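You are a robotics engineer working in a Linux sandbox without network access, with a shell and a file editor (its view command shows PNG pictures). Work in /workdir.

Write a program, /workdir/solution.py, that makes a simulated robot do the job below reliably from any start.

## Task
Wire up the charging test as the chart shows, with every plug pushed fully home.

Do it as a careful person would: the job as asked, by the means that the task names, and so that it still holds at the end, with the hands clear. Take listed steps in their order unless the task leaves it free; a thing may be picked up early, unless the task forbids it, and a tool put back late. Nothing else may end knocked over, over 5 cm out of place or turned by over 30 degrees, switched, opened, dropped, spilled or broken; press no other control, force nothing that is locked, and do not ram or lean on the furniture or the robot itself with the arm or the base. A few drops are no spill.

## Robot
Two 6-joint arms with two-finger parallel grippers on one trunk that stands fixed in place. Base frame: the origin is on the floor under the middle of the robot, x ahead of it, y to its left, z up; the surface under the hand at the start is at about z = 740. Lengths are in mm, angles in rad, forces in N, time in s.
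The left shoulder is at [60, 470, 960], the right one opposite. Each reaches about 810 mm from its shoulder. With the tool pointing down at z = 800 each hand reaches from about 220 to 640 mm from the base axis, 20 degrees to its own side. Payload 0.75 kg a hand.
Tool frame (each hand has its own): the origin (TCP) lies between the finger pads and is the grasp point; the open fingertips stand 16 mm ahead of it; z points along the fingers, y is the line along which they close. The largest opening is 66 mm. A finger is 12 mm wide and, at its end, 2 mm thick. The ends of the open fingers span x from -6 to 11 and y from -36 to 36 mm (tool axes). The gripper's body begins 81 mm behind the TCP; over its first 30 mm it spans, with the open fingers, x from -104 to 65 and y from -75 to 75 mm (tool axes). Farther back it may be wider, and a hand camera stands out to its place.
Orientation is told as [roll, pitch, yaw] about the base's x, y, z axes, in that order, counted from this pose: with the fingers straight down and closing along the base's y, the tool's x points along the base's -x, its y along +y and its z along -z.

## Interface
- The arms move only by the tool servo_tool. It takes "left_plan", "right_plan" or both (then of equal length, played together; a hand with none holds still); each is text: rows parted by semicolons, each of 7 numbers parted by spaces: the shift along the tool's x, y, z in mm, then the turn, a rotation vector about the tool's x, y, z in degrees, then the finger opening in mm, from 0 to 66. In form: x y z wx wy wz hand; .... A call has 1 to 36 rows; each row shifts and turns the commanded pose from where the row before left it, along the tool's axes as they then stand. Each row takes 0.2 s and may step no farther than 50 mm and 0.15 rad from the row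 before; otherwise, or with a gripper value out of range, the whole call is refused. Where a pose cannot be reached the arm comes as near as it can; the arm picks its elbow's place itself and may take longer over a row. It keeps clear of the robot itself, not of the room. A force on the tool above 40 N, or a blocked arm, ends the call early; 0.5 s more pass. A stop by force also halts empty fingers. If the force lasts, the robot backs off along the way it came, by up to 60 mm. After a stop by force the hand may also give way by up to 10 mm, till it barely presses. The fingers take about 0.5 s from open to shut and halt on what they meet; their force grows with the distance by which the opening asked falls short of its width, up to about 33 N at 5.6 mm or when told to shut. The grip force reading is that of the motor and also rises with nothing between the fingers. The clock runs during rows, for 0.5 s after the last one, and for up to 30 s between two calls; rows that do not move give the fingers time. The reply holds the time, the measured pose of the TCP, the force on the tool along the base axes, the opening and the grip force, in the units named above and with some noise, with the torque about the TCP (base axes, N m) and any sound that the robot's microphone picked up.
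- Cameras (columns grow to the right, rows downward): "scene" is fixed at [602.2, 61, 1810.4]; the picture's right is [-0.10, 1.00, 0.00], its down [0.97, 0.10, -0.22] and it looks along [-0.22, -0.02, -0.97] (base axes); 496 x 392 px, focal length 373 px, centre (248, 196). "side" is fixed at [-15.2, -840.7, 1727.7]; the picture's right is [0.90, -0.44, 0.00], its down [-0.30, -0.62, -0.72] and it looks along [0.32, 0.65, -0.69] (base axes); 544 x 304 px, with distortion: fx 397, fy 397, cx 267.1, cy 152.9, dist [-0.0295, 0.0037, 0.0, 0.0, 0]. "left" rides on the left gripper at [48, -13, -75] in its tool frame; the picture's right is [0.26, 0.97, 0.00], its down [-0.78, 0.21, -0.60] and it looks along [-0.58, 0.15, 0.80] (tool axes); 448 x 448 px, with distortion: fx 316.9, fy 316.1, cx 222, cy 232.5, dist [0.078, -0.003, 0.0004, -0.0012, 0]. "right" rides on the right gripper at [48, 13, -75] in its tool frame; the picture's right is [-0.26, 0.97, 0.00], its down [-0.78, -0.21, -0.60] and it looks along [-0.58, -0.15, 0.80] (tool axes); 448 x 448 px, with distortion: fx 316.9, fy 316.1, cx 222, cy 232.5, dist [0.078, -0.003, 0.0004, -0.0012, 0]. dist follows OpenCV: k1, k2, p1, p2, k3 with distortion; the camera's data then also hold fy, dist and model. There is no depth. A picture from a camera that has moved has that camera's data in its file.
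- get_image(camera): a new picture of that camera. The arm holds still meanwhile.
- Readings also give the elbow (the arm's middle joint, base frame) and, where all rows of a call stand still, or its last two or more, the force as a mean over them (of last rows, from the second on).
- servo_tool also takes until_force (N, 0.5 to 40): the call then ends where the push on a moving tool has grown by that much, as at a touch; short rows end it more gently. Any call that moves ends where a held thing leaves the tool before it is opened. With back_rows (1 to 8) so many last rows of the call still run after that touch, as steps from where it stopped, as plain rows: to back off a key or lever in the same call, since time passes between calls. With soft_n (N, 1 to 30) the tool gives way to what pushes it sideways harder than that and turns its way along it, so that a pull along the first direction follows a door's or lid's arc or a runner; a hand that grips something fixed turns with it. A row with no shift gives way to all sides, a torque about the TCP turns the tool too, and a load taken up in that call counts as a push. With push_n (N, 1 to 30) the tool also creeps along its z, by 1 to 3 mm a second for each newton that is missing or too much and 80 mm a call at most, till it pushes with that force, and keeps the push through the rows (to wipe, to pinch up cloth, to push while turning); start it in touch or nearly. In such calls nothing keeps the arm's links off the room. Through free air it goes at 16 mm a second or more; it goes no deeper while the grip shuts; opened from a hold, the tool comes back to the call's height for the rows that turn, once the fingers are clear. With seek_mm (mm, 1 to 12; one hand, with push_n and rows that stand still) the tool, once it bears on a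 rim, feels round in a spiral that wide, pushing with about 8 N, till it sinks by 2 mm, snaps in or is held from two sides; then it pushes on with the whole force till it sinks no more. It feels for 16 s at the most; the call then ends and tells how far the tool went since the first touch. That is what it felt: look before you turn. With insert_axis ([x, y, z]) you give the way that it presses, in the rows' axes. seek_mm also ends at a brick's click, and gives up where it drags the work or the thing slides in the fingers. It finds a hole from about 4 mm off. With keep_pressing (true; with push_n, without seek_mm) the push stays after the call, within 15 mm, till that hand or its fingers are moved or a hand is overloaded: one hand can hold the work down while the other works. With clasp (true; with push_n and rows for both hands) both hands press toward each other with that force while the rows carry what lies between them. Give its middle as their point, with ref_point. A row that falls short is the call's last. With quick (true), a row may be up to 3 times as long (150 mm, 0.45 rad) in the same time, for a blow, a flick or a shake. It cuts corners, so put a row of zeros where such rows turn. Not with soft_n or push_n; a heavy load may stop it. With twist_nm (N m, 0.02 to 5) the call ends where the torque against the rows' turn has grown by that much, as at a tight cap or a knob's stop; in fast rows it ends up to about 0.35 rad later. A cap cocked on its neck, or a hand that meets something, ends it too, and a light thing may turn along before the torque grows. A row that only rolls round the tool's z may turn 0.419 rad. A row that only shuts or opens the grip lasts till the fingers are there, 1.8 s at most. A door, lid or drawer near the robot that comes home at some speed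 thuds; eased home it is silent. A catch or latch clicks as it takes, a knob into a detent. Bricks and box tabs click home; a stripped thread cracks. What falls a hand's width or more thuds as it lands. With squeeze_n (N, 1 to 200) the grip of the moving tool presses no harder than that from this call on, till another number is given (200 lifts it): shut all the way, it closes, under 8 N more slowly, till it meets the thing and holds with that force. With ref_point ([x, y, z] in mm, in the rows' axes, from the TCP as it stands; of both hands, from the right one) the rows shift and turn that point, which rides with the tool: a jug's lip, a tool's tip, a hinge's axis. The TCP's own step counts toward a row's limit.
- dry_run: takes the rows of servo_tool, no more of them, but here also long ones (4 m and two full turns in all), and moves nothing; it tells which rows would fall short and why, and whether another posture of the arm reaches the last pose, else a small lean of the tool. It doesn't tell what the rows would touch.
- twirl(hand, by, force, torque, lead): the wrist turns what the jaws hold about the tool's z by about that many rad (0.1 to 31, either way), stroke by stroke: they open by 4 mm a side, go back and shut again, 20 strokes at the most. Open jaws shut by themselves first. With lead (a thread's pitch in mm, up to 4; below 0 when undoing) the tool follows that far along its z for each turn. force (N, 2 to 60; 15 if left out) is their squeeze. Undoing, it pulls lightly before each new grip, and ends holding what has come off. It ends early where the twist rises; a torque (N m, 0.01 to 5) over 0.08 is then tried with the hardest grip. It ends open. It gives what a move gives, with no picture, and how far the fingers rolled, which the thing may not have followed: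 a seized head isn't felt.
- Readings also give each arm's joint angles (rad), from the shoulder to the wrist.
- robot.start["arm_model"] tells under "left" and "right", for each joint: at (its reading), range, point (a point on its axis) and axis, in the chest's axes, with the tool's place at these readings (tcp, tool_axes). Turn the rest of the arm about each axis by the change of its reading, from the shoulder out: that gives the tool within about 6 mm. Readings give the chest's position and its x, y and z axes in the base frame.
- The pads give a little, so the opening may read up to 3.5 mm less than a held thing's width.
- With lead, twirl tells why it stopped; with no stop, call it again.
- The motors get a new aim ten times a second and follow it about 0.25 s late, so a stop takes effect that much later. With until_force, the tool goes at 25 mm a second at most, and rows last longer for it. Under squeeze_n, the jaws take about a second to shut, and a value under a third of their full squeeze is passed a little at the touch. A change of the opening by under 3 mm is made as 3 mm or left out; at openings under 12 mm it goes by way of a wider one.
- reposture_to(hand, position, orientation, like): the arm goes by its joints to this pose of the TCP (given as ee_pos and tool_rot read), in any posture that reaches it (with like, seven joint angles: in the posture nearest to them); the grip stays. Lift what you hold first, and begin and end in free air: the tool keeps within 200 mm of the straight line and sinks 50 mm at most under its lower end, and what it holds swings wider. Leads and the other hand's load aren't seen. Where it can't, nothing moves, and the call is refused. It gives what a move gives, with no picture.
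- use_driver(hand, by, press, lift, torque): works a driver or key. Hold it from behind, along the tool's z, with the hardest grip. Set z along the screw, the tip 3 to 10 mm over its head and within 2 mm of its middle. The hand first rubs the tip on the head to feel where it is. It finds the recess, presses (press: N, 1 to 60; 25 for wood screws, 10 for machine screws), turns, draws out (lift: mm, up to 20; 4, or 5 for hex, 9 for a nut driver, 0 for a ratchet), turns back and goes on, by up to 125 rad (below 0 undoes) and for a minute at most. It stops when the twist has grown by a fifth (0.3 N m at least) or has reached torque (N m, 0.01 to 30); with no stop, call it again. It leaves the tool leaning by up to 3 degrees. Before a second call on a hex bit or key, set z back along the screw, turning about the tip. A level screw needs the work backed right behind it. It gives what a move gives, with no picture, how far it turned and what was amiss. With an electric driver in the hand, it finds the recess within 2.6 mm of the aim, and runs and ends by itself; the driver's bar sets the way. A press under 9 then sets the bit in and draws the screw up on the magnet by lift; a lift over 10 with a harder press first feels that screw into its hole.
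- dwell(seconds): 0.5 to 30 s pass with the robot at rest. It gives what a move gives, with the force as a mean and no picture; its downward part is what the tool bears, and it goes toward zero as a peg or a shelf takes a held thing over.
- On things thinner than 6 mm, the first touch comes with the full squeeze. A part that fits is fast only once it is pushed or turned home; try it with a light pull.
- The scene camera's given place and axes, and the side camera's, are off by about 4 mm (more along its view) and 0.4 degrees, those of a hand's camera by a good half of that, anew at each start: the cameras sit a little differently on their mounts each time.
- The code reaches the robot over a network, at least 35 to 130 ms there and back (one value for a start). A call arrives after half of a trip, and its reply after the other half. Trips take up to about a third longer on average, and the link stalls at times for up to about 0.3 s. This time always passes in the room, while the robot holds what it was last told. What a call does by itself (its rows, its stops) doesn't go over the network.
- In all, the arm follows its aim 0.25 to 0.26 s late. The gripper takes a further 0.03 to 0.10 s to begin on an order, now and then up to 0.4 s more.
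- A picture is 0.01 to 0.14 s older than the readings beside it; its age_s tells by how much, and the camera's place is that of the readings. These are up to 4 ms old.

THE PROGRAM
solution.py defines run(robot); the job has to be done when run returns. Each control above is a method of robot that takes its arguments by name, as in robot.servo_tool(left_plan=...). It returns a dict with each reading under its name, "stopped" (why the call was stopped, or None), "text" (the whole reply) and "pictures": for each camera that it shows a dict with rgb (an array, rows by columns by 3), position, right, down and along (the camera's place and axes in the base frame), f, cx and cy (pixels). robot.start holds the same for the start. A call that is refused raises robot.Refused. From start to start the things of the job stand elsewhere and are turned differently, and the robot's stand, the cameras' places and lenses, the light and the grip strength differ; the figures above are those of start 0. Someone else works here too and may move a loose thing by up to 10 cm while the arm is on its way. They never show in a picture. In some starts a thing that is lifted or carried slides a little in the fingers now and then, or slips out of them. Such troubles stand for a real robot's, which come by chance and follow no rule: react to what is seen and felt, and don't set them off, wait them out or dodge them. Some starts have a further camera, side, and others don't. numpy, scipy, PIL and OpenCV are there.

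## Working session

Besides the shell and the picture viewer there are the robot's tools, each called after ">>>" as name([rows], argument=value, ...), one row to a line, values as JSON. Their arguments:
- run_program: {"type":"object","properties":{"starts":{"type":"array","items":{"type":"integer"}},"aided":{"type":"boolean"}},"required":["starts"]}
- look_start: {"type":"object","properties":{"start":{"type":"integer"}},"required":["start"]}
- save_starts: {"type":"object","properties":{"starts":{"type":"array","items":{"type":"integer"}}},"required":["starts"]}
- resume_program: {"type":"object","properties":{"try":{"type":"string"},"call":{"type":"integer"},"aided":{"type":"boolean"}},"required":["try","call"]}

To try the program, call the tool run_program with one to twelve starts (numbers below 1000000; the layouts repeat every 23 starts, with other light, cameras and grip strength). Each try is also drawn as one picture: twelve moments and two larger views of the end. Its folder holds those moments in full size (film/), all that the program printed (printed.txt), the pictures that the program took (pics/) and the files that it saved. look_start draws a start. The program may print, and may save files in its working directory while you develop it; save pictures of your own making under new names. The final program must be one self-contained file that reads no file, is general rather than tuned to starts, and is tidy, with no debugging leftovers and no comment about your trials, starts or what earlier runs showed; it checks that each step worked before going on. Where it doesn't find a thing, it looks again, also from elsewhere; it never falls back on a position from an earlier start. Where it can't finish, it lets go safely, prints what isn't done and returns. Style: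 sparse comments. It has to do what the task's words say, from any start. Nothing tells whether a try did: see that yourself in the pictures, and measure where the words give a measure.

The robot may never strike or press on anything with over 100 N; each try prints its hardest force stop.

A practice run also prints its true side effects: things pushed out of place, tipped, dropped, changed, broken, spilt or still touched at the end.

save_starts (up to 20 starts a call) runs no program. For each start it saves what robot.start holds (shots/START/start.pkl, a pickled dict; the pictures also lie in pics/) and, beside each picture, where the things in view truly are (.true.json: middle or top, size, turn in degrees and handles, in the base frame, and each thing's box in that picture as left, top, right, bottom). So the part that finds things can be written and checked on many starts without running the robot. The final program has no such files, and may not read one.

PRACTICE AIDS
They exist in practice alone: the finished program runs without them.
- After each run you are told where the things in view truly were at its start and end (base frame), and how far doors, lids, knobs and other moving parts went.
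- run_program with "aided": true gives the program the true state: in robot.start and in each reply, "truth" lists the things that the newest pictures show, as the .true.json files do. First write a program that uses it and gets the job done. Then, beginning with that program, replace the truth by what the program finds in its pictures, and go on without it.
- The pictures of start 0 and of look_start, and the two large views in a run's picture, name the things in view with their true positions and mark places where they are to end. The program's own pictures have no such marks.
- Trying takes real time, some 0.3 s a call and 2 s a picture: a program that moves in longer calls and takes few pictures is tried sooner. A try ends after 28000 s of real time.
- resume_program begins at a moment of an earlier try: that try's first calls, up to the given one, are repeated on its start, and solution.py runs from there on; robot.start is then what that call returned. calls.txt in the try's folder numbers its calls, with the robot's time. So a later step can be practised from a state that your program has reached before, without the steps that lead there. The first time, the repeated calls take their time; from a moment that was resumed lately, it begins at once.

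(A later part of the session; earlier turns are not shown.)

```bash
cd /workdir && cat src/d_find.py src/dbg.py st.sh sh.sh
```

```text
# ---------------------------------------------------------------- finding things

def find_row(view, floor):
    """How well the coloured devices match a picture, and the bench's place (x, y, z, yaw) in the base frame."""
    cell, (red, green, blue) = 4.0, np.moveaxis(view.soft, 2, 0)
    red, blue = (c / np.median(c / (green + 1)) for c in (red, blue))
    tints = {"red": red - 2 * green + np.minimum(blue, green), "green": green - np.maximum(red, blue),
             "yellow": np.minimum(red, green) - blue - np.abs(red - green), "blue": blue - 0.5 * (red + green)}
    level = np.maximum(np.maximum(red, green), blue) + 25
    xs, ys = np.arange(0, 1100, cell), np.arange(-1000, 1000, cell)
    uv = view.project(np.stack([*np.meshgrid(xs, ys, indexing="ij"), np.full((len(xs), len(ys)), floor + 45)], -1))
    maps = {k: np.clip(view.sample(uv, (t / level).astype(np.float32)) / 0.15 - 0.3, 0, 1) * view.shows(uv)
            for k, t in tints.items()}
    tops = [(k, 74, y, 74, 36) for k, y in PHONES.items()] + [("blue", 42, -218, 42, 42)]
    best = (-np.inf, None)
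    for yaw in np.radians(np.arange(-30, 31, 2.0)):
        local = np.stack(np.meshgrid(np.arange(-90, 91), np.arange(-110, 111), indexing="ij"), -1) * cell
        local, total = local @ turn(yaw)[:2, :2], 0
        for colour, x, y, a, b in tops:
            out = (np.abs(local - [x, y]) - [a, b]).max(-1)
            rim, around = (out < 0) & (out > -9), (out > 5) & (out < 18)
            kernel = (rim / rim.sum() - around / around.sum()).astype(np.float32)
            total = total + cv2.filter2D(maps[colour], -1, kernel, borderType=cv2.BORDER_CONSTANT) / len(tops)
        i, j = np.unravel_index(total.argmax(), total.shape)
        if total[i, j] > best[0]:
            best = float(total[i, j]), np.array([xs[i], ys[j], floor, yaw])
    return best


def sharpness(view, points):
    """Pixels per mm on the bench in the worst direction, less for a slanting look."""
    J = view.slopes(points)[..., :2]
    squares, area = (J * J).sum((-1, -2)) / 2, J[..., 0, 0] * J[..., 1, 1] - J[..., 0, 1] * J[..., 1, 0]
    least = np.sqrt(np.maximum(squares - np.sqrt(np.maximum(squares ** 2 - area ** 2, 0)), 0))
    return least * unit(view.pose[0] - points)[..., 2] * view.shows(view.project(points))


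def choose_stations(cell, height):
    """Few hand poses whose pictures together show the bench in front of the devices: (arm, pose, y in view)."""
    cells = np.array([[x, y, 0.0] for x in range(-290, 10, 20) for y in range(-480, 461, 20)] +
                     [[x, y + d, SOCKET_Z] for _, y, _ in SOCKETS.values() for x in (-35, -15, 5) for d in (-15, 0, 15)] * 2)
    options = []
    for arm in cell.arms.values():
        view = cell.frame(arm, View(cell.robot.start["pictures"][arm.name]))
        view.free = cv2.erode(view.free, np.ones((21, 21), np.uint8), borderValue=0)
        for x, y, tilt, yaw in itertools.product((-280, -220, -160, -100), range(-120, 481, 40), (-20, -8, 4, 16),
                                                 np.radians([0, -30, -60, -90])):
            pose = np.array([x, y * arm.side, height]), lean(tilt, yaw * arm.side)
            if arm.links.room(arm.postures(pose)[0]) > 0.2:
                view.pose = chain(pose, cell.belief.mount(arm))
                options.append((arm, pose, np.sqrt(np.clip((sharpness(view, cells) - 0.35) / 0.45, 0, 1))))
    gains, chosen = np.array([option[2] for option in options]), []

    def best(others):
        return int(np.maximum(gains, gains[others].max(0, initial=0)).sum(1).argmax())

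    while len(chosen) < 10 and gains[chosen].max(0, initial=0).mean() < 0.99:
        chosen.append(best(chosen))
        for i in 2 * list(range(len(chosen))):
            chosen[i] = best(chosen[:i] + chosen[i + 1:])
    log("stations", len(options), [(options[i][0].name, options[i][1][0]) for i in chosen], gains[chosen].max(0).mean())  #D
    stations = [(*options[i][:2], cells[gains[i] > 0.9, 1].mean()) for i in chosen]
    return sorted(stations, key=lambda s: (s[0].name, s[1][0][1] * s[0].side))


class Layer:
    """One picture laid flat on the bench, a cell per mm: how orange, how dark and how sharply seen."""
    CORNER, EXTENT = np.array([-360.0, -560.0]), (400, 1120)

    def __init__(self, view, solids):
        cells = np.dstack([np.moveaxis(np.indices(self.EXTENT), 0, -1) + self.CORNER, np.full(self.EXTENT, 3.0)])
        uv, coarse, self.view = view.project(cells), cells[2::4, 2::4], view
        behind = hidden(coarse.reshape(-1, 3), view.pose[0], solids + [[-3] * 3, [3] * 3]) | within(coarse.reshape(-1, 3), solids, 3)
        maps = np.dstack([sharpness(view, coarse), behind.reshape(coarse.shape[:2])])
        sharp, behind = np.moveaxis(cv2.resize(maps, self.EXTENT[::-1]), 2, 0)
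        seen = view.shows(uv) & (behind < 0.5)
        self.quality = cv2.GaussianBlur(sharp, (0, 0), 6).astype(np.float32) * seen
        flat = view.sample(uv, view.soft)
        bare = flat[seen & (cells[..., 0] > -250)]
        white = np.median(bare, 0) + 1 if len(bare) else np.ones(3, np.float32)
        view.soft, flat = view.soft * white.mean() / white, flat * white.mean() / white
        grey = np.where(seen, flat.max(2), 0)
        around = cv2.morphologyEx(grey, cv2.MORPH_CLOSE, np.ones((25, 25), np.uint8))
        self.orange = np.clip(orange(flat) / (flat[..., 0] + 20) / 0.28 - 0.2, 0, 1) * seen
        off_bench = np.clip(3 - 4 * around / white.mean(), 0, 0.6)
        self.dark = np.clip((around - grey) / (around + white.mean()) / 0.25 - 0.3, off_bench, 1) * seen * (1 - self.orange)
        self.flat = flat  #D

    @classmethod
    def index(cls, points):
        i = np.clip((points[..., :2] - cls.CORNER).round().astype(int), 0, np.array(cls.EXTENT) - 1)
        return i[..., 0], i[..., 1]

    def behind(self, points):
        """The cells that lie behind these points as the camera sees them."""
        eye = self.view.pose[0]
        return self.index(points + (points - eye) * (points[..., 2:] - 3) / (eye[2] - points[..., 2:]))

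    def strangers(self, plug):
        """A map that is 1 where something other than this plug and its cord shows, 0 where nothing does, else NaN."""
        own = np.zeros(self.EXTENT, np.uint8)
        body, cord = (np.array(self.behind(points), np.int32).T[:, ::-1].copy()
                      for points in (plug_corners(plug.kind, plug.pose, 1.2), plug.cord[:45]))
        cv2.fillConvexPoly(own, cv2.convexHull(body), 1)
        cv2.polylines(own, [cord], False, 1, 7)
        cv2.polylines(own, [cord[:4]], False, 1, 10)
        nose = self.behind(placed(np.array([plug.half * EX, (plug.half + plug.nose) * EX]), plug.pose))
        cv2.polylines(own, [np.array(nose, np.int32).T[:, ::-1].copy()], False, 1, round(2 * plug.half[1]))
        shows = np.maximum(self.orange * (1 if plug.kind == "round" else 1 - own), (self.dark - 0.33) * (1 - own))
        shows = cv2.dilate((shows > 0.3).astype(np.float32), np.ones((3, 3), np.uint8))
        return np.where((self.quality < 0.3) | (own > shows), np.nan, shows)


class Plug:
    def __init__(self, kind, pose, score=1.0, socket=None):
        self.kind, self.pose, self.score, self.socket = kind, pose, score, socket
        self.cord = self.mate = None
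        self.half, _, self.nose = PLUGS[kind]

    def tail(self):
        return self.pose[0] - self.pose[1][:, 0] * self.half[0]

    def upright(self):
        return abs(self.pose[1][2, 2]) > 0.7

    def level(self):
        return self.pose[0], turn(heading(self.pose[1]))

    def across(self):
        return 2 * self.half[1 if self.upright() else 2]

    def near(self, other):
        alike = (self.kind == "round") == (other.kind == "round")
        return alike and norm(self.pose[0] - other.pose[0]) < 8 and self.pose[1][:, 0] @ other.pose[1][:, 0] > 0.8

    def solid(self):
        return np.array([self.pose[0] - self.half, self.pose[0] + self.half])

    def curl(self):
        """The angle by which the cord turns to the left on its way from this plug."""
        dx, dy, _ = np.diff(self.cord, axis=0).T
        return wrap(np.diff(np.arctan2(dy, dx))).sum()


def contrast(view, kind, pose):
    """How well a plug's outline parts its colour from the surroundings, from 0 to 1."""
    uv, normals = view.edges(*plug_outline(view, kind, pose))
    ok, size = view.shows(uv), view.focal[0] / norm(pose[0] - view.pose[0])
    if ok.mean() < 0.4:
        return 0.0
    inner, outer, far = (view.sample((uv + normals * d)[None, ok], view.soft)[0]
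                         for d in (0.8 + 0.5 * size, -0.8 - 0.5 * size, -2 - 3 * size))
    if kind == "round":
        core = view.sample(view.project(placed(np.mgrid[-13:13:3, -2:3:2, 0:1].reshape(3, -1).T, pose))[None], view.soft)[0]
        filled = np.clip(4 - 5 * np.percentile(core.mean(1), 80) / np.percentile(far.mean(1) + 1, 70), 0, 1)
        step = np.minimum((outer.mean(1) - inner.mean(1)) / (0.45 * np.median(far) + 5), filled)
    else:
        step = (orange(inner) / (inner[:, 0] + 20) - np.maximum(orange(outer) / (outer[:, 0] + 20), 0)) / 0.22
    return float(np.clip(step, 0, 1).mean())


def identify(view, kind, place, yaw, slack=2.0, search=0):
    """The plug of a kind, lying flat or on its side, that best explains the picture at a place."""
    found, R = [], np.kron(np.eye(2), turn(yaw))
    doubt = R @ np.diag(spread([slack, slack, 0.6], [2, 0.8, 8]) ** 2) @ R.T
    for roll in (0,) if kind == "round" else (0, 1):
        pose = np.r_[place[:2], PLUGS[kind][0][2 - roll]], turn(yaw) @ rod(EX * roll * math.pi / 2)
        pose = fit_plug(view, kind, pose, doubt, (5, 4, 3, 2, 2) if search else (3, 2, 2), search)[0]
        found.append(Plug(kind, pose, contrast(view, kind, pose) * (1 - 0.1 * roll)))
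    return max(found, key=lambda plug: plug.score)


def cheapest_pairs(costs, count, missing):
    """The cheapest choice of count pairs (row, column) in which no index occurs twice."""
    @functools.lru_cache(None)
    def solve(free, left):
        if not left or len(free) < 2:
            return missing * left, ()
        options = [solve(free[1:], left)]
        for j in free[1:]:
            pair = min((free[0], j), (j, free[0]), key=lambda p: costs[p])
            if costs[pair] < missing:
                total, rest = solve(tuple(k for k in free[1:] if k != j), left - 1)
                options.append((total + costs[pair], (pair, *rest)))
        return min(options)

    return solve(tuple(range(len(costs))), count)


class Survey:
    """The loose plugs on the bench and the cords between them, from pictures taken above it."""
    LENGTH, STEP = 296.0, 3.0

    def __init__(self, layers):
        self.layers, self.quality = layers, np.array([layer.quality for layer in layers])
        self.colours = {False: np.array([layer.orange for layer in layers]), True: np.array([layer.dark for layer in layers])}
        best = self.quality.argmax(0)[None]
        self.mosaic = {black: np.take_along_axis(maps, best, 0)[0] for black, maps in self.colours.items()}
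        self.clutter = np.maximum(*self.mosaic.values())

    def blobs(self, black):
        """Places and headings of things shaped like a plug with a cord at one end."""
        grid, scores = np.moveaxis(np.indices((81, 81)), 0, -1) - 40.0, []
        yaws = np.radians(np.arange(0, 360, 10))
        for side, yaw in itertools.product((8,) if black else (11, 8), yaws):
            x, y = np.moveaxis(grid @ turn(yaw)[:2, :2], 2, 0)
            y = np.abs(y)
            zones = [(1.0, (np.abs(x) < 13) & (y < side - 4)), (-0.6, (np.abs(x) < 13) & (y > side) & (y < side + 4)),
                     (0.15, (x < -17) & (x > -30) & (y < 1.5)), (-0.25, (x < -18) & (x > -26) & (y > 5) & (y < 9)),
                     (-0.3 - 0.35 * black, (x > 17 + 10 * black) & (x < 23 + 17 * black) & (y < 4))]
            scores.append(cv2.filter2D(self.mosaic[black], -1, sum(w * z / z.sum() for w, z in zones).astype(np.float32)))
        scores = np.array(scores)
        best = scores.max(0)
        peaks = np.argwhere((best > 0.55) & (best == cv2.dilate(best, np.ones((17, 17), np.uint8))))
        peaks = sorted(map(tuple, peaks), key=lambda p: -best[p])[:18]
        return [(p + Layer.CORNER, yaws[scores[:, p[0], p[1]].argmax() % len(yaws)]) for p in peaks]

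    def candidates(self, kinds, closer):
        """For each thing that may be a plug, what it would be as either end of a lead; closer looks overrule."""
        found = []
        for place, yaw in self.blobs("round" in kinds):
            cells = Layer.index(place + oval(0, 0, 16, 16))
            view = max(self.layers, key=lambda layer: layer.quality[cells].min() + layer.quality[cells].mean()).view
            ends = [identify(view, kind, place, yaw) for kind in kinds]
            if max(end.score for end in ends) > 0.45 and all(norm(ends[0].pose[0] - other[0].pose[0]) > 9 for other in found):
                found.append([next((seen for was, seen in closer if was.kind == end.kind and was.near(end)), end) for end in ends])
            log("   candidate", place, round(math.degrees(yaw)), [(round(p.score, 2), p.upright()) for p in ends])  #D
        return found

    def cord_at(self, points, z, black):
        """How much the pictures speak for a cord at these places and this height."""
        eyes = np.array([layer.view.pose[0] for layer in self.layers])[:, None]
        flat = points + (points - eyes[..., :2]) * (z - 3) / (eyes[..., 2:] - z)
        cells = np.arange(len(eyes))[:, None], *Layer.index(flat)
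        weight = self.quality[cells] ** 8
        return ((self.colours[black][cells] * weight).sum(0) + 0.6e-5) / (weight.sum(0) + 1e-5)

    def trace(self, plug, ends):
        """The best smooth cord of the right length from a plug to each of the ends: its cost and its points."""
        bends = np.radians([-24, -16, -10, -5, 0, 5, 10, 16, 24])
        place, way, cost = plug.tail()[None, :2], np.array([heading(plug.pose[1]) + math.pi]), np.zeros(1)
        rise, trail, best = plug.pose[0][2] - 4, [], []
        for length in np.arange(self.STEP, self.LENGTH + 40, self.STEP):
            z = 3 + rise * math.cos(min(length / 130, 1) * math.pi / 2) ** 2
            way = (way[:, None] + bends).ravel()
            place = np.repeat(place, len(bends), 0) + self.STEP * np.c_[np.cos(way), np.sin(way)]
            cost = (cost[:, None] + 5 * bends ** 2).ravel()
            order = np.argsort(cost)
            cell = np.c_[place / 1.5, way / 0.17][order].round().astype(int) @ [1000000, 1000, 1]
            keep = order[np.unique(cell, return_index=True)[1]]
            cost[keep] += 2 * (1 - self.cord_at(place[keep], z, plug.kind == "round")) ** 2
            keep = keep[np.argsort(cost[keep])[:1500]]
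            keep = keep[cost[keep] < cost[keep[0]] + 16]
            place, way, cost = place[keep], way[keep], cost[keep]
            trail.append((place, z, keep // len(bends)))
            short = (length - self.LENGTH + 0.25 * rise) / (8 if plug.socket else 4)
            if len(trail) == 45:
                best = [(min(50 + cost[0], 70), len(trail), 0)] * len(ends)
            for i, end in enumerate(ends if length > 200 else ()):
                total = cost + (norm(place - end.tail()[:2]) / 2.5) ** 2 + (wrap(way - heading(end.pose[1])) / 0.3) ** 2
                best[i] = min(best[i], (total.min() + 8 * math.log(1 + short ** 2 / 8), len(trail), total.argmin()))
        cords = []
        for _, count, i in best:
            points = []
            for places, z, parents in trail[count - 1::-1]:
                points.append([*places[i], z])
                i = parents[i]
            cords.append(np.array([plug.tail(), *points[::-1]]))
        return [option[0] for option in best], cords

    def leads(self, kinds, count, seated, memory):
        """Pairs the plugs up by their cords and by what is remembered; gives (end, end, margin) for each lead.

        A plug whose other end is not found gets a stand-in of score 0 where its cord is lost.
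        """
        ends = [[plug if plug.kind == kind else None for kind in kinds] for plug in seated] + self.candidates(kinds, memory.closer)
        plugs = [max(filter(None, options), key=lambda plug: plug.score) for options in ends]
        traces = [self.trace(plug, plugs) for plug in plugs]
        cords = np.array([trace[0] for trace in traces]).reshape(len(plugs), len(plugs))
        cords[:, :len(seated)] = cords[:len(seated)].T - 40
        cords[:len(seated)] = cords[:, :len(seated)].T
        costs, doubts = np.full(cords.shape, np.inf), memory.doubts(plugs)
        for i, j in itertools.permutations(range(len(ends)), 2):
            a, b = ends[i][0], ends[j][1]
            if a and b and not (a.socket and b.socket) and norm(a.tail() - b.tail()) < self.LENGTH:
                costs[i, j] = (cords[i, j] + cords[j, i]) / 2 + 30 * (2 - a.score - b.score) + doubts[i, j]
        total, chosen = cheapest_pairs(costs, count, 75)
        leads = []
        for i, j in chosen:
            others, a, b = costs.copy(), ends[i][0], ends[j][1]
            others[i, j] = others[j, i] = np.inf
            a.cord, b.cord = traces[i][1][j], traces[j][1][i]
            a.mate, b.mate = b, a
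            for end in (a, b):
                if end.socket and len(end.cord) > 60:
                    end.mate.cord = end.cord[::-1]
            leads.append((a, b, cheapest_pairs(others, count, 75)[0] - total))
            log("  lead", *[(p.socket or p.pose[0][:2].round(), round(math.degrees(heading(p.pose[1]))), round(p.score, 2)) for p in (a, b)], "cost %.0f margin %.0f" % (costs[i, j], leads[-1][2]))  #D
        singles = [i for i, plug in enumerate(plugs) if i not in itertools.chain(*chosen) and plug.score > 0.6]
        for i in sorted(singles, key=lambda i: -plugs[i].score)[:max(count - len(leads), sum(i < len(seated) for i in singles))]:
            plug, first = plugs[i], plugs[i] is ends[i][0]
            plug.cord, plug.mate = traces[i][1][i], Plug(kinds[first], (traces[i][1][i][-1], np.eye(3)), 0.0)
            plug.mate.cord, plug.mate.mate = plug.cord[::-1], plug
            leads.append((plug, plug.mate, 0) if first else (plug.mate, plug, 0))
            log("  single", plug.kind, plug.socket or plug.pose[0][:2].round(), round(plug.score, 2))  #D
        sketch(self, leads)  #D
        return leads

    def litter(self, plug, hoisted):
        """A map of the area in square mm of other plugs and cords near each cell, once this plug is taken away."""
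        clutter, lines = self.clutter.copy(), [(plug.cord[:None if hoisted else 30], 7)]
        lines += [(np.array([end.tail(), 2 * end.pose[0] - end.tail()]), 19) for end in (plug, plug.mate)[:1 + hoisted]]
        for line, width in lines:
            cv2.polylines(clutter, [np.array(Layer.index(line), np.int32).T[:, ::-1].copy()], False, 0, width)
        return cv2.GaussianBlur(clutter, (0, 0), 20) * 2 * math.pi * 20 ** 2


class Memory:
    """What earlier surveys, closer looks and the robot's own moves tell about the leads."""

    def __init__(self):
        self.leads, self.closer, self.laid = [], [], {}

    def keep(self, found):
        sure = [(a, b) for a, b, margin in found if margin > 8]
        self.leads = sure + [old for old in self.leads if not any(a.near(b) for a in old for b in itertools.chain(*sure))]

    def doubts(self, plugs):
        """What speaks against each two of these plugs being the ends of one lead."""
        doubts = np.zeros((len(plugs), len(plugs)))
        for old in self.leads:
            places = [np.array([plug.near(end) for plug in plugs]) for end in old]
            if all(map(any, places)):
                doubts += np.array([0, 10, -8])[sum(place | place[:, None] for place in places)]
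        for (i, first), (j, other) in itertools.permutations(enumerate(plugs), 2):
            if first.socket in self.laid:
                doubts[[i, j], [j, i]] -= 20 * math.exp(-(norm(other.pose[0] - self.laid[first.socket]) / 35) ** 2)
        return doubts


class Surroundings:
    """The space near a plug that other plugs and cords may take up: what no picture shows to be empty."""

    def __init__(self, survey, plug, seated):
        points = np.mgrid[-130:131:2, -130:131:2, 2:56:2].reshape(3, -1).T + at_height(plug.pose, 0)[0]
        aloft = sum((norm(points - other.tail()) < 170 for other in seated), np.zeros(len(points)))
        points = points[(points[:, 0] < -3) & ((points[:, 2] < 11) | (aloft > 0))]
        shown = np.zeros(len(points), bool)
        for layer in sorted(survey.layers, key=lambda layer: -layer.quality[Layer.index(plug.pose[0])]):
            state = layer.strangers(plug)[layer.behind(points)]
            points, shown = points[state != 0], (shown | (state == 1))[state != 0]
        stub = np.mgrid[-45:31:2, -2:3:2, -4:3:2].reshape(3, -1).T
        self.points = np.vstack([points[shown], *(other.tail() + stub for other in seated)])
        self.weights = 0.025 + 0.04 * ((self.points[:, 0] > -75) & (self.points[:, 2] > 15))

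    def in_jaws(self, tool, width, opening):
        """About how many mm of cord the fingers would meet as they come in along their axis and shut."""
        x, y, z = placed(self.points, inverse(tool)).T
        depth, y = PINCH[2] - z, np.abs(y)
        swept = (depth > -2) & (depth < 55) & (np.abs(x - PINCH[0] + 0.085 * depth) < 6 + 0.29 * depth)
        return self.weights @ (swept & (y < opening / 2 + 2.5 + 0.435 * depth) & ((y > width / 2 - 2) | (depth < 8)))

    def over(self, plug, pose):
        """About how many mm of cord lie over a plug that is to be lifted from this pose."""
        x, y, z = placed(self.points, inverse(pose)).T
        return self.weights @ ((x > -plug.half[0] - 8) & (x < plug.half[0] + plug.nose + 3) & (np.abs(y) < plug.half[1] + 3) & (z > 0))


import pickle, time, os
np.set_printoptions(linewidth=220, suppress=True, precision=2)
REC = []
def log(*a, **k):
    with open('say.txt', 'a') as f: print('[%d]' % len(REC), *a, file=f, **k)
def record(cell, tool, arguments, reply):
    r = dict(reply); r['tool'] = tool; r['args'] = arguments; r['x'] = cell.belief.x.copy()
    r['aim'] = {h: (a.aim.copy(), a.q.copy(), np.array(a.friction(a.q)[0]-a.q+np.outer([-1,1],a.friction(a.q)[1]))) for h, a in cell.arms.items()}
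    r['mount'] = {h: a.mount for h, a in cell.arms.items()}; r['width'] = {h: a.width for h, a in cell.arms.items()}; r['doubt'] = cell.belief.doubt.copy() if r['pictures'] else None
    r['seated'] = set(cell.seated); REC.append(r)
    odd = [l for l in reply['text'].split('\n') if not l.startswith(('left', 'right', 'chest', 'clock', 'taken', 'stops so'))]
    if odd or reply['stopped']: log('REPLY', reply['stopped'], odd)
def show(d): return d*[1,1,1,57.3,57.3,57.3]
def sketch(sv, leads):
    if not hasattr(sv,'im'):
        b=sv.quality.argmax(0)
        sv.im=(np.take_along_axis(np.array([l.flat for l in sv.layers]),b[None,...,None],0)[0]*(sv.quality.max(0)>0)[...,None]).clip(0,255).astype(np.uint8)[...,::-1].copy()
    im=sv.im
    line=lambda c,closed,col:cv2.polylines(im,[((c-Layer.CORNER)[:,::-1]*16).astype(np.int32)],closed,col,1,cv2.LINE_AA,4)
    for lead,col in zip(leads,[(255,0,0),(0,150,0),(255,0,255),(0,0,0)]):
        if lead[0].kind=='round': col=(255,255,0)
        for q in lead[:2]:
            c=np.array([[1,1],[1,-1],[-1,-1],[-1,1]])*q.half[:2];line(np.r_[c[:1],[[q.half[0]+q.nose,0]],c[1:]]@q.level()[1][:2,:2].T+q.pose[0][:2],True,col)
        line(lead[0].cord[:,:2],False,col)
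    sv.picture=im[::-1,::-1]
    if REC: cv2.imwrite('s_%04d_survey.jpg'%len(REC),sv.picture,[1,88])
def snap(view, name, points=None, scale=2):
    im = cv2.resize(view.rgb[..., ::-1], None, fx=scale, fy=scale, interpolation=cv2.INTER_CUBIC)
    for k, P in enumerate(points or []):
        if len(P):
            for u in view.project(np.array(P)).clip(-999,999): cv2.circle(im, tuple(int(v) for v in ((u + .5) * scale - .5) * 16), 12, [(255, 0, 255), (0, 255, 0), (255, 255, 0), (0, 0, 255)][k % 4], -1, cv2.LINE_AA, 4)
    cv2.imwrite('s_%04d_%s.jpg' % (len(REC), name), im[::-1, ::-1], [1, 88])
_run = run
def run(robot):
    try: _run(robot)
    except Exception:
        import traceback; log(traceback.format_exc()); raise
    finally:
        pickle.dump([robot.start] + REC, open('log.pkl', 'wb'))
#!/bin/bash
# st.sh run : compact status per start
for d in /workdir/runs/$1*; do echo "== $(basename $d)"; grep "SEATED\|UNPLUG\|TROUBLE\|STAGE\|REVISIT\|REPRESS\|REFUSED\|Error\|pop\|REPLY [^N]\|PHONE" $d/say.txt | sed 's/ phone//;s/REPLY None//;s/REPLY stopped.*/STOP/;s/\(REFUSED .\).*/\1/;s/\(STAGE\).*/\1/;s/\(PHONE .\).*/\1/;s/SEATED /+/' | tr '\n' ' '; echo; echo "taps $(grep -c 'tap aim' $d/say.txt)"; done
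#!/bin/bash
# sh.sh run start from to
awk -v a=$3 -v b=$4 -F'[][]' '$2+0>=a && $2+0<=b' runs/$1*_start$2/say.txt | sed 's/np.float64//g;s/array//g;s/  */ /g;s/\[ /[/g' | grep -v "${5:-candidate}" | cut -c1-${W:-170}
```

>>> run_program(starts=[1,2,4,5,6,7,10,13])

```text
start 1: the program ran to its end; ended at 736 s after 439 calls; force stops 0; side effects: none; picture: runs/029_start1/film.png
truly, at the start (base frame, mm): charging lead middle [430.0, 362.0, 742.0]; wide plug middle [523.0, 408.0, 744.0], turned -94.0 degrees; narrow plug middle [515.0, 304.0, 744.0], turned -94.0 degrees; charging lead middle [335.0, 178.0, 743.0]; wide plug middle [438.0, 175.0, 744.0], turned -123.0 degrees; narrow plug middle [382.0, 87.0, 745.0], turned -122.0 degrees; charging lead middle [386.0, 126.0, 742.0]; wide plug middle [489.0, 123.0, 744.0], turned -122.0 degrees; narrow plug middle [434.0, 35.0, 744.0], turned -122.0 degrees; charging lead middle [345.0, -316.0, 742.0]; wide plug middle [448.0, -317.0, 744.0], turned -121.0 degrees; narrow plug middle [394.0, -406.0, 744.0], turned -121.0 degrees; power lead middle [294.0, -173.0, 742.0]; round plug middle [386.0, -125.0, 745.0], turned -92.0 degrees; round plug middle [381.0, -229.0, 745.0], turned -92.0 degrees; cased phone middle [611.0, 163.0, 776.0], turned -90.0 degrees
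truly, at the end (base frame, mm): charging lead middle [460.0, 147.0, 764.0]; wide plug middle [526.0, 40.0, 775.0], turned -91.0 degrees; narrow plug middle [527.0, 255.0, 776.0], turned -90.0 degrees; charging lead middle [458.0, 142.0, 759.0]; wide plug middle [526.0, 81.0, 776.0], turned -91.0 degrees; narrow plug middle [527.0, 163.0, 776.0], turned -90.0 degrees; charging lead middle [454.0, -98.0, 758.0]; wide plug middle [526.0, 0.0, 776.0], turned -90.0 degrees; narrow plug middle [527.0, -198.0, 776.0], turned -90.0 degrees; charging lead middle [440.0, -279.0, 758.0]; wide plug middle [526.0, -238.0, 776.0], turned -90.0 degrees; narrow plug middle [527.0, -318.0, 776.0], turned -90.0 degrees; power lead middle [439.0, -79.0, 758.0]; round plug middle [527.0, -40.0, 776.0], turned -90.0 degrees; round plug middle [527.0, -120.0, 776.0], turned -90.0 degrees; speaker cover middle [518.0, 600.0, 754.0], turned -90.0 degrees

start 2: the program ran to its end; ended at 942 s after 569 calls; force stops 0; side effects: none; picture: runs/029_start2/film.png
truly, at the start (base frame, mm): charging lead middle [308.0, 303.0, 743.0]; wide plug middle [409.0, 324.0, 744.0], turned -109.0 degrees; narrow plug middle [375.0, 225.0, 745.0], turned -109.0 degrees; charging lead middle [371.0, 202.0, 742.0]; wide plug middle [466.0, 242.0, 744.0], turned -98.0 degrees; narrow plug middle [452.0, 139.0, 744.0], turned -98.0 degrees; charging lead middle [326.0, 53.0, 742.0]; wide plug middle [429.0, 55.0, 744.0], turned -119.0 degrees; narrow plug middle [378.0, -36.0, 744.0], turned -119.0 degrees; charging lead middle [295.0, -452.0, 742.0]; wide plug middle [352.0, -366.0, 744.0], turned -64.0 degrees; narrow plug middle [398.0, -460.0, 744.0], turned -64.0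 degrees; power lead middle [299.0, -252.0, 742.0]; round plug middle [350.0, -162.0, 745.0], turned -59.0 degrees; round plug middle [403.0, -252.0, 745.0], turned -59.0 degrees; cased phone middle [561.0, 113.0, 776.0], turned -90.0 degrees
truly, at the end (base frame, mm): charging lead middle [410.0, 100.0, 767.0]; wide plug middle [476.0, -10.0, 776.0], turned -90.0 degrees; narrow plug middle [477.0, 205.0, 776.0], turned -90.0 degrees; charging lead middle [406.0, 90.0, 759.0]; wide plug middle [476.0, 30.0, 776.0], turned -90.0 degrees; narrow plug middle [477.0, 113.0, 776.0], turned -90.0 degrees; charging lead middle [401.0, -150.0, 766.0]; wide plug middle [476.0, -50.0, 776.0], turned -89.0 degrees; narrow plug middle [477.0, -248.0, 776.0], turned -90.0 degrees; charging lead middle [389.0, -330.0, 759.0]; wide plug middle [476.0, -288.0, 776.0], turned -89.0 degrees; narrow plug middle [477.0, -368.0, 776.0], turned -90.0 degrees; power lead middle [389.0, -130.0, 757.0]; round plug middle [477.0, -90.0, 776.0], turned -89.0 degrees; round plug middle [477.0, -170.0, 776.0], turned -89.0 degrees; speaker cover middle [468.0, 550.0, 754.0], turned -90.0 degrees

start 4: the program ran to its end; ended at 871 s after 546 calls; force stops 0; side effects: none; picture: runs/029_start4/film.png
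truly, at the start (base frame, mm): charging lead middle [380.0, 161.0, 742.0]; wide plug middle [479.0, 192.0, 744.0], turned -103.0 degrees; narrow plug middle [455.0, 90.0, 744.0], turned -103.0 degrees; charging lead middle [340.0, 43.0, 743.0]; wide plug middle [392.0, 132.0, 745.0], turned -61.0 degrees; narrow plug middle [443.0, 41.0, 744.0], turned -61.0 degrees; charging lead middle [377.0, -109.0, 742.0]; wide plug middle [445.0, -31.0, 744.0], turned -72.0 degrees; narrow plug middle [477.0, -130.0, 744.0], turned -72.0 degrees; charging lead middle [307.0, -430.0, 742.0]; wide plug middle [357.0, -340.0, 744.0], turned -60.0 degrees; narrow plug middle [410.0, -429.0, 744.0], turned -60.0 degrees; power lead middle [360.0, -251.0, 742.0]; round plug middle [426.0, -171.0, 745.0], turned -70.0 degrees; round plug middle [462.0, -269.0, 745.0], turned -70.0 degrees; cased phone middle [611.0, -368.0, 776.0], turned -90.0 degrees
truly, at the end (base frame, mm): charging lead middle [456.0, 54.0, 759.0]; wide plug middle [526.0, 30.0, 776.0], turned -90.0 degrees; narrow plug middle [527.0, 114.0, 776.0], turned -90.0 degrees; charging lead middle [460.0, 102.0, 767.0]; wide plug middle [526.0, -9.0, 776.0], turned -91.0 degrees; narrow plug middle [527.0, 205.0, 776.0], turned -89.0 degrees; charging lead middle [452.0, -149.0, 764.0]; wide plug middle [526.0, -50.0, 776.0], turned -90.0 degrees; narrow plug middle [527.0, -248.0, 776.0], turned -90.0 degrees; charging lead middle [439.0, -329.0, 762.0]; wide plug middle [526.0, -288.0, 777.0], turned -91.0 degrees; narrow plug middle [527.0, -368.0, 776.0], turned -90.0 degrees; power lead middle [439.0, -131.0, 757.0]; round plug middle [527.0, -90.0, 776.0], turned -89.0 degrees; round plug middle [527.0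, -170.0, 776.0], turned -90.0 degrees; cased phone middle [611.0, -368.0, 776.0], turned -90.0 degrees

start 5: the program ran to its end; ended at 947 s after 573 calls; force stops 0; side effects: none; picture: runs/029_start5/film.png
truly, at the start (base frame, mm): charging lead middle [377.0, 403.0, 742.0]; wide plug middle [479.0, 414.0, 744.0], turned -115.0 degrees; narrow plug middle [436.0, 320.0, 744.0], turned -115.0 degrees; charging lead middle [342.0, 177.0, 742.0]; wide plug middle [421.0, 244.0, 744.0], turned -80.0 degrees; narrow plug middle [439.0, 142.0, 744.0], turned -80.0 degrees; charging lead middle [322.0, 142.0, 743.0]; wide plug middle [418.0, 182.0, 744.0], turned -100.0 degrees; narrow plug middle [401.0, 77.0, 744.0], turned -96.0 degrees; charging lead middle [277.0, -171.0, 743.0]; wide plug middle [372.0, -129.0, 744.0], turned -96.0 degrees; narrow plug middle [360.0, -232.0, 744.0], turned -97.0 degrees; power lead middle [320.0, -109.0, 742.0]; round plug middle [414.0, -66.0, 745.0], turned -96.0 degrees; round plug middle [403.0, -170.0, 745.0], turned -96.0 degrees; cased phone middle [561.0, -268.0, 776.0], turned -90.0 degrees
truly, at the end (base frame, mm): charging lead middle [410.0, 202.0, 766.0]; wide plug middle [476.0, 90.0, 776.0], turned -90.0 degrees; narrow plug middle [477.0, 305.0, 776.0], turned -90.0 degrees; charging lead middle [404.0, 160.0, 758.0]; wide plug middle [476.0, 131.0, 776.0], turned -91.0 degrees; narrow plug middle [477.0, 213.0, 776.0], turned -90.0 degrees; charging lead middle [402.0, -48.0, 764.0]; wide plug middle [476.0, 50.0, 776.0], turned -89.0 degrees; narrow plug middle [477.0, -148.0, 776.0], turned -91.0 degrees; charging lead middle [390.0, -229.0, 758.0]; wide plug middle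 [477.0, -188.0, 776.0], turned -90.0 degrees; narrow plug middle [477.0, -268.0, 776.0], turned -90.0 degrees; power lead middle [389.0, -30.0, 757.0]; round plug middle [477.0, 10.0, 776.0], turned -89.0 degrees; round plug middle [477.0, -70.0, 776.0], turned -90.0 degrees; blue return box left inner wall middle [373.0, -653.0, 741.0], turned to 0.0 degrees (shut 90.0, open 0.0)
truly, parts that move: blue return box left inner wall turns from 90 (shut) to 0 (open) degrees: 0 at the start, 0 to 0 on the way, 0 at the end

start 6: the program ran to its end; ended at 711 s after 437 calls; force stops 0; side effects: none; picture: runs/029_start6/film.png
truly, at the start (base frame, mm): charging lead middle [381.0, 202.0, 742.0]; wide plug middle [469.0, 254.0, 744.0], turned -91.0 degrees; narrow plug middle [469.0, 150.0, 744.0], turned -91.0 degrees; charging lead middle [284.0, 156.0, 743.0]; wide plug middle [371.0, 212.0, 745.0], turned -89.0 degrees; narrow plug middle [374.0, 107.0, 744.0], turned -89.0 degrees; charging lead middle [336.0, -76.0, 742.0]; wide plug middle [396.0, 5.0, 744.0], turned -65.0 degrees; narrow plug middle [440.0, -89.0, 744.0], turned -65.0 degrees; charging lead middle [288.0, -376.0, 742.0]; wide plug middle [330.0, -282.0, 744.0], turned -55.0 degrees; narrow plug middle [391.0, -367.0, 744.0], turned -55.0 degrees; power lead middle [253.0, -164.0, 742.0]; round plug middle [352.0, -133.0, 745.0], turned -103.0 degrees; round plug middle [328.0, -235.0, 745.0], turned -103.0 degrees; cased phone middle [561.0, 163.0, 776.0], turned -90.0 degrees
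truly, at the end (base frame, mm): charging lead middle [409.0, 100.0, 759.0]; wide plug middle [476.0, 80.0, 776.0], turned -91.0 degrees; narrow plug middle [477.0, 163.0, 776.0], turned -90.0 degrees; charging lead middle [410.0, 151.0, 765.0]; wide plug middle [476.0, 40.0, 776.0], turned -90.0 degrees; narrow plug middle [477.0, 255.0, 776.0], turned -90.0 degrees; charging lead middle [404.0, -97.0, 758.0]; wide plug middle [476.0, 0.0, 776.0], turned -89.0 degrees; narrow plug middle [477.0, -198.0, 776.0], turned -91.0 degrees; charging lead middle [389.0, -280.0, 761.0]; wide plug middle [476.0, -238.0, 776.0], turned -89.0 degrees; narrow plug middle [477.0, -319.0, 776.0], turned -90.0 degrees; power lead middle [389.0, -80.0, 758.0]; round plug middle [477.0, -40.0, 776.0], turned -89.0 degrees; round plug middle [477.0, -120.0, 776.0], turned -89.0 degrees; speaker cover middle [468.0, 600.0, 754.0], turned -90.0 degrees

start 7: the program ran to its end; ended at 759 s after 476 calls; force stops 0; side effects: none; picture: runs/029_start7/film.png
truly, at the start (base frame, mm): charging lead middle [403.0, 350.0, 742.0]; wide plug middle [475.0, 424.0, 744.0], turned -75.0 degrees; narrow plug middle [502.0, 324.0, 744.0], turned -75.0 degrees; charging lead middle [322.0, 160.0, 742.0]; wide plug middle [400.0, 227.0, 744.0], turned -80.0 degrees; narrow plug middle [418.0, 124.0, 744.0], turned -80.0 degrees; charging lead middle [321.0, 23.0, 742.0]; wide plug middle [407.0, 79.0, 744.0], turned -88.0 degrees; narrow plug middle [411.0, -25.0, 744.0], turned -88.0 degrees; charging lead middle [284.0, -214.0, 742.0]; wide plug middle [386.0, -224.0, 745.0], turned -126.0 degrees; narrow plug middle [325.0, -308.0, 744.0], turned -126.0 degrees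; power lead middle [304.0, -161.0, 743.0]; round plug middle [355.0, -71.0, 745.0], turned -60.0 degrees; round plug middle [408.0, -160.0, 745.0], turned -60.0 degrees; cased phone middle [611.0, 213.0, 776.0], turned -90.0 degrees
truly, at the end (base frame, mm): charging lead middle [459.0, 200.0, 767.0]; wide plug middle [526.0, 91.0, 776.0], turned -91.0 degrees; narrow plug middle [527.0, 305.0, 776.0], turned -90.0 degrees; charging lead middle [457.0, 191.0, 760.0]; wide plug middle [526.0, 130.0, 776.0], turned -91.0 degrees; narrow plug middle [527.0, 213.0, 776.0], turned -90.0 degrees; charging lead middle [454.0, -48.0, 758.0]; wide plug middle [526.0, 50.0, 776.0], turned -89.0 degrees; narrow plug middle [527.0, -148.0, 776.0], turned -91.0 degrees; charging lead middle [440.0, -229.0, 759.0]; wide plug middle [526.0, -188.0, 776.0], turned -90.0 degrees; narrow plug middle [526.0, -269.0, 776.0], turned -89.0 degrees; power lead middle [439.0, -32.0, 759.0]; round plug middle [527.0, 10.0, 776.0], turned -90.0 degrees; round plug middle [526.0, -71.0, 776.0], turned -87.0 degrees; blue return box left inner wall middle [423.0, -653.0, 741.0], turned to 0.0 degrees (shut 90.0, open 0.0)
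truly, parts that move: blue return box left inner wall turns from 90 (shut) to 0 (open) degrees: 0 at the start, 0 to 0 on the way, 0 at the end

start 10: the program ran to its end; ended at 810 s after 494 calls; force stops 0; side effects: none; picture: runs/029_start10/film.png
truly, at the start (base frame, mm): charging lead middle [408.0, 104.0, 742.0]; wide plug middle [464.0, 191.0, 744.0], turned -63.0 degrees; narrow plug middle [511.0, 99.0, 744.0], turned -64.0 degrees; charging lead middle [324.0, 61.0, 744.0]; wide plug middle [424.0, 95.0, 745.0], turned -99.0 degrees; narrow plug middle [399.0, -5.0, 744.0], turned -101.0 degrees; charging lead middle [363.0, 37.0, 744.0]; wide plug middle [463.0, 52.0, 746.0], turned -114.0 degrees; narrow plug middle [425.0, -49.0, 744.0], turned -116.0 degrees; charging lead middle [401.0, -492.0, 742.0]; wide plug middle [486.0, -434.0, 744.0], turned -87.0 degrees; narrow plug middle [492.0, -538.0, 744.0], turned -87.0 degrees; power lead middle [294.0, -205.0, 742.0]; round plug middle [369.0, -133.0, 745.0], turned -76.0 degrees; round plug middle [393.0, -234.0, 745.0], turned -76.0 degrees; cased phone middle [611.0, 63.0, 776.0], turned -90.0 degrees
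truly, at the end (base frame, mm): charging lead middle [461.0, 52.0, 764.0]; wide plug middle [526.0, -60.0, 776.0], turned -90.0 degrees; narrow plug middle [527.0, 156.0, 776.0], turned -90.0 degrees; charging lead middle [460.0, -1.0, 759.0]; wide plug middle [526.0, -20.0, 776.0], turned -91.0 degrees; narrow plug middle [527.0, 63.0, 776.0], turned -90.0 degrees; charging lead middle [451.0, -201.0, 766.0]; wide plug middle [526.0, -100.0, 776.0], turned -89.0 degrees; narrow plug middle [527.0, -298.0, 776.0], turned -90.0 degrees; charging lead middle [440.0, -379.0, 759.0]; wide plug middle [527.0, -338.0, 776.0], turned -90.0 degrees; narrow plug middle [527.0, -418.0, 776.0], turned -90.0 degrees; power lead middle [439.0, -181.0, 757.0]; round plug middle [527.0, -140.0, 776.0], turned -89.0 degrees; round plug middle [527.0, -220.0, 776.0], turned -89.0 degrees; speaker cover middle [518.0, 500.0, 754.0], turned -90.0 degrees

start 13: the program ran to its end; ended at 451 s after 195 calls; force stops 0; side effects: none; picture: runs/029_start13/film.png
truly, at the start (base frame, mm): charging lead middle [306.0, 300.0, 742.0]; wide plug middle [398.0, 346.0, 744.0], turned -94.0 degrees; narrow plug middle [391.0, 242.0, 744.0], turned -94.0 degrees; charging lead middle [228.0, 157.0, 742.0]; wide plug middle [316.0, 211.0, 744.0], turned -89.0 degrees; narrow plug middle [318.0, 107.0, 744.0], turned -89.0 degrees; charging lead middle [273.0, -55.0, 742.0]; wide plug middle [370.0, -19.0, 744.0], turned -101.0 degrees; narrow plug middle [351.0, -122.0, 744.0], turned -101.0 degrees; charging lead middle [256.0, -455.0, 742.0]; wide plug middle [309.0, -366.0, 744.0], turned -62.0 degrees; narrow plug middle [359.0, -458.0, 744.0], turned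 -62.0 degrees; power lead middle [269.0, -207.0, 742.0]; round plug middle [368.0, -177.0, 745.0], turned -103.0 degrees; round plug middle [345.0, -278.0, 745.0], turned -103.0 degrees; cased phone middle [511.0, 113.0, 776.0], turned -90.0 degrees
truly, at the end (base frame, mm): charging lead middle [306.0, 300.0, 742.0]; wide plug middle [398.0, 346.0, 744.0], turned -94.0 degrees; narrow plug middle [391.0, 242.0, 744.0], turned -94.0 degrees; charging lead middle [228.0, 157.0, 742.0]; wide plug middle [316.0, 211.0, 744.0], turned -89.0 degrees; narrow plug middle [318.0, 107.0, 744.0], turned -89.0 degrees; charging lead middle [273.0, -55.0, 742.0]; wide plug middle [370.0, -19.0, 744.0], turned -101.0 degrees; narrow plug middle [351.0, -122.0, 744.0], turned -101.0 degrees; charging lead middle [256.0, -455.0, 742.0]; wide plug middle [309.0, -366.0, 744.0], turned -62.0 degrees; narrow plug middle [359.0, -458.0, 744.0], turned -62.0 degrees; power lead middle [269.0, -207.0, 742.0]; round plug middle [368.0, -177.0, 745.0], turned -103.0 degrees; round plug middle [345.0, -278.0, 745.0], turned -103.0 degrees; cased phone middle [511.0, -368.0, 776.0], turned -90.0 degrees
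Not done: HUB 1 to GREEN phone
Not done: HUB 2 to RED phone
Not done: HUB 3 to METER IN
Not done: METER OUT to YELLOW phone
Not done: HUB IN to SUPPLY OUT
```

```bash
cd /workdir && ./st.sh 029; W=200 ./sh.sh 029 13 0 200 | head -80
```

```text
== 029_start1
[67] +METER OUT [99] +YELLOW [140] STOP [143] +HUB 3 [178] +METER IN [225] +HUB IN [261] +SUPPLY OUT [305] +HUB 1 [343] +GREEN [389] +RED [422] +HUB 2 
taps 10
== 029_start10
[66] +HUB IN [98] +SUPPLY OUT [144] +METER IN [181] +HUB 3 [237] +YELLOW [274] +METER OUT [320] +GREEN [353] +HUB 1 [370] STAGE [435] +HUB 2 [476] +RED 
taps 12
== 029_start13
[38] TROUBLE the plug does not lie where it was seen [60] TROUBLE the plug does not lie where it was seen [85] TROUBLE the fingers did not come down around the plug [103] TROUBLE the plug does not lie where it was seen [125] TROUBLE the plug does not lie where it was seen [145] TROUBLE the plug does not lie where it was seen [164] TROUBLE the plug does not lie where it was seen [194] TROUBLE the fingers did not come down around the plug 
taps 0
== 029_start2
[66] +HUB IN [102] +SUPPLY OUT [151] +METER IN [185] +HUB 3 [231] +YELLOW [269] +METER OUT [316] +HUB 1 [323] TROUBLE no plug was found that can be taken [340] UNPLUG HUB 1 [351]  ['heard: pop'] [368] STOP [380] +HUB 1 [449] +GREEN [504] +HUB 2 [551] +RED 
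taps 16
== 029_start4
[71] +HUB IN [109] +SUPPLY OUT [167] +HUB 3 [203] +METER IN [257] +METER OUT [305] +YELLOW [338] STOP [338] TROUBLE the plug slipped out of the fingers [391] +GREEN [433] +HUB 1 [485] +HUB 2 [492] REVISIT HUB IN [524] +RED 
taps 12
== 029_start5
[65] +METER OUT [105] +YELLOW [148] STOP [161] +HUB IN [213] +SUPPLY OUT [302] +HUB 3 [309] STAGE [320] PHONE 2 [329] PHONE 2 [368] +METER IN [423] +GREEN [456] +HUB 1 [528] +HUB 2 [558] +RED 
taps 20
== 029_start6
[65] +HUB 3 [97] +METER IN [144] +HUB IN [182] +SUPPLY OUT [226] +YELLOW [260] +METER OUT [306] +GREEN [338] +HUB 1 [383] +HUB 2 [419] +RED 
taps 10
== 029_start7
[68] +METER OUT [99] +YELLOW [144] +HUB 3 [182] +METER IN [229] +HUB 1 [276] +GREEN [332] +HUB 2 [372] +RED [418] +HUB IN [455] STOP [458] +SUPPLY OUT 
taps 12
[0] mounts [0.9583333333333334, 0.7857142857142857] row 0.684638500213623 [432. -56. 740. 0.]
[10] calibrated left 3 [431.75 -47.81 739.77 0. 0.03 0.02 0. 0.1 -0.08 0. 0.57 0.08 0. ] [0.66 0.35 -0.43 -2.39 2.03 2.52]
[13] absorb right n 671 blur 2.3 share 0.61
[20] absorb right n 314 blur 1.8 share 0.39
[20] calibrated right 2 [435.95 -45.38 733.96 0.01 0.4 0.27 0. 0.27 -0.12 0. -0.04 0.64 0. ] [-0.54 -1.46 1.47 0.62 0.21 -2.01]
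[20] stations 1737 [('right', ([-100, -160, 240])), ('left', ([-220, 240, 240])), ('right', ([-100, -400, 240])), ('right', ([-220, 0, 240])), ('left', ([-160, 360, 240])), ('left', ([-100, 120, 240])
[22] absorb right n 497 blur 1.9 share 0.19
[24] absorb right n 927 blur 1.9 share 0.11
[26] absorb right n 589 blur 1.9 share 0.12
[28] absorb right n 459 blur 2.6 share 0.11
[35] lead (([-80., -126.]), -12, 0.94) (([-103., -226.]), -13, 0.97) cost 10 margin 62
[35] lead (([-43., 397.]), -4, 0.95) (([-49., 293.]), -4, 0.96) cost 10 margin 59
[35] lead (([-71., 31.]), -12, 0.97) (([-97., -71.]), -9, 0.82) cost 26 margin 45
[35] lead (([-126., 261.]), 3, 0.96) (([-122., 157.]), 2, 0.83) cost 13 margin 56
[35] lead (([-143., -323.]), 27, 0.8) (([-92., -412.]), 29, 0.91) cost 24 margin 51
[35] plan [(2.3, -125, 'HUB IN'), (2.4, 31, 'HUB 3'), (2.6, -323, 'METER OUT'), (5.4, 31, 'METER OUT')]
[35] option direct HUB IN [-80.48 -125.53 5.29] 0.4
[35] option direct SUPPLY OUT [-103.36 -226.03 5.3 ] 0.4
[35] ===== HUB IN [-21. -39.9 36. ] 0.0 cost 0.4 (([-105. , -176.4, 5.5]), -31) [([-75. , -226.03, 355. ]), ([-47. , -209.9, 355. ]), ([-52. , -39.9, 40. ])]
[35] pick right round [-80.48 -125.53 5.29] -12 (40, 0, -2, 7, 0) mess 0.0 cost 0.1 out [0. 0. 0.] [1.19 0.32 2.02 -0.94 0.91 2.06]
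[38] absorb right n 54 blur 2.7 share 0.15
[38] above 0.91 True [12.76 -5.84 1.89 -0.9 -1.63 0.26]
[38] TROUBLE the plug does not lie where it was seen
[38] stations 1779 [('left', ([-100, 160, 200])), ('left', ([-160, 360, 200])), ('right', ([-160, -280, 200])), ('right', ([-100, -240, 200])), ('left', ([-220, 40, 200])), ('right', ([-220, -400, 200
[40] absorb right n 283 blur 2.9 share 0.15
[42] absorb right n 411 blur 2.6 share 0.14
[44] absorb right n 805 blur 2.0 share 0.09
[46] absorb right n 639 blur 1.9 share 0.15
[48] absorb right n 81 blur 2.5 share 0.36
[51] absorb left n 146 blur 1.9 share 0.62
[57] lead (([-105., -228.]), -12, 0.76) (([-80., -126.]), -12, 0.1) cost 40 margin 35
[57] lead (([-43., 397.]), -3, 0.97) (([-49., 294.]), -3, 0.98) cost -3 margin 61
[57] lead (([-77., 33.]), -9, 0.95) (([-94., -70.]), -11, 0.96) cost 9 margin 66
[57] lead (([-126., 262.]), 1, 0.87) (([-122., 157.]), 1, 0.82) cost 5 margin 70
[57] lead (([-139., -319.]), 28, 0.77) (([-91., -408.]), 25, 0.92) cost 26 margin 49
[57] plan [(2.4, 33, 'HUB 3'), (2.7, -318, 'METER OUT'), (2.8, -125, 'HUB IN'), (5.5, 33, 'METER OUT')]
[57] option direct HUB 3 [-76.69 33.09 4.11] 2.0
[57] option direct METER IN [-94.45 -69.65 3.75] 2.0
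[57] option direct METER OUT [-139.17 -318.87 4.28] 2.0
[57] option direct YELLOW phone [-91.39 -407.64 3.7 ] 2.0
[57] option direct HUB IN [-80.48 -125.53 5.29] 2.0
[57] option direct SUPPLY OUT [-104.53 -228.24 5.23] 2.0
[57] ===== HUB 3 [-21. 0.05 36. ] 0.0 cost 2.0 (([-105. , -51.45, 4. ]), -31) [([-75. , -69.65, 355. ]), ([-47. , -69.95, 355. ]), ([-52. , 0.05, 40. ])]
[57] pick right wide [-76.69 33.09 4.11] -9 (40, 0, -2, 7, 0) mess 0.0 cost 0.3 out [0. 0. 0.] [1.3 0.7 1.34 -0.79 1.14 1.83]
[60] absorb right n 81 blur 1.8 share 0.17
[60] above 0.96 True [16.02 -5.55 4.37 -1.21 -2.86 -1.48]
[60] TROUBLE the plug does not lie where it was seen
[60] stations 1680 [('left', ([-100, 160, 275])), ('right', ([-160, -400, 275])), ('left', ([-160, 360, 275])), ('right', ([-100, -120, 275])), ('right', ([-220, -80, 275])), ('right', ([-100, -40, 27
[62] absorb right n 943 blur 1.7 share 0.65
[64] absorb right n 555 blur 1.6 share 0.30
[66] absorb right n 1096 blur 1.5 share 0.16
[68] absorb right n 401 blur 1.9 share 0.15
[70] absorb right n 142 blur 1.8 share 0.40
[77] lead (([-80., -126.]), -12, 0.1) (([-100., -227.]), -12, 0.93) cost 37 margin 36
[77] lead (([-43., 397.]), -3, 0.93) (([-49., 293.]), -3, 0.95) cost 5 margin 70
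[77] lead (([-126., 262.]), 1, 0.85) (([-122., 157.]), 1, 0.79) cost 13 margin 62
[77] lead (([-91., -69.]), -10, 0.43) (([-71., 31.]), -9, 0.69) cost 36 margin 39
[77] lead (([-140., -322.]), 30, 0.87) (([-89., -411.]), 28, 0.89) cost 14 margin 61
[77] plan [(2.7, -321, 'METER OUT'), (2.9, -125, 'HUB IN'), (3.0, -68, 'HUB 3'), (5.5, -68, 'METER OUT')]
[77] option direct METER OUT [-139.71 -321.89 4.27] None
[77] option direct YELLOW phone [-88.84 -410.51 3.81] 5.1
[77] option direct HUB IN [-80.48 -125.53 5.29] 5.1
[77] option direct SUPPLY OUT [-100.08 -227.37 5.39] 1.9
[77] option direct HUB 3 [-90.8 -68.61 4.47] 1.9
[77] option direct METER IN [-70.71 30.65 3.96] 1.9
[77] ===== SUPPLY OUT [-21. -119.85 36. ] 0.0 cost 1.9 (([-105. , -13.1, 5.5]), 31) [([-75. , -125.53, 355. ]), ([-47. , 15.15, 355. ]), ([-52. , -119.85, 40. ])]
[77] pick right round [-100.08 -227.37 5.39] -12 (40, 0, -2, 7, 0) mess 0.1 cost 0.2 out [0. 0. 0.] [1.11 0.07 2.4 -1.06 0.79 2.16]
[80] absorb right n 41 blur 1.7 share 0.56
[80] above 0.95 True [6.19 -7.19 0.87 0.78 -0.83 -0.26]
[85] TROUBLE the fingers did not come down around the plug
[89] absorb right n 920 blur 1.4 share 0.14
[91] absorb right n 593 blur 1.6 share 0.15
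[93] absorb right n 469 blur 1.7 share 0.12
[100] lead (([-100., -228.]), -13, 0.97) (([-78., -127.]), -12, 0.95) cost 1 margin 73
[100] lead (([-43., 397.]), -3, 0.96) (([-49., 293.]), -4, 0.96) cost 2 margin 73
[100] lead (([-126., 261.]), 2, 0.97) (([-122., 157.]), 2, 0.82) cost 5 margin 70
[100] lead (([-71., 31.]), -12, 0.97) (([-94., -73.]), -9, 0.8) cost 12 margin 63
[100] lead (([-138., -324.]), 28, 0.87) (([-87., -412.]), 29, 0.9) cost 17 margin 58
[100] plan [(2.7, -324, 'METER OUT'), (3.0, 31, 'HUB 3'), (3.5, -127, 'HUB IN'), (5.5, 31, 'METER OUT')]
[100] option direct METER OUT [-138.25 -324.47 4.27] None
```

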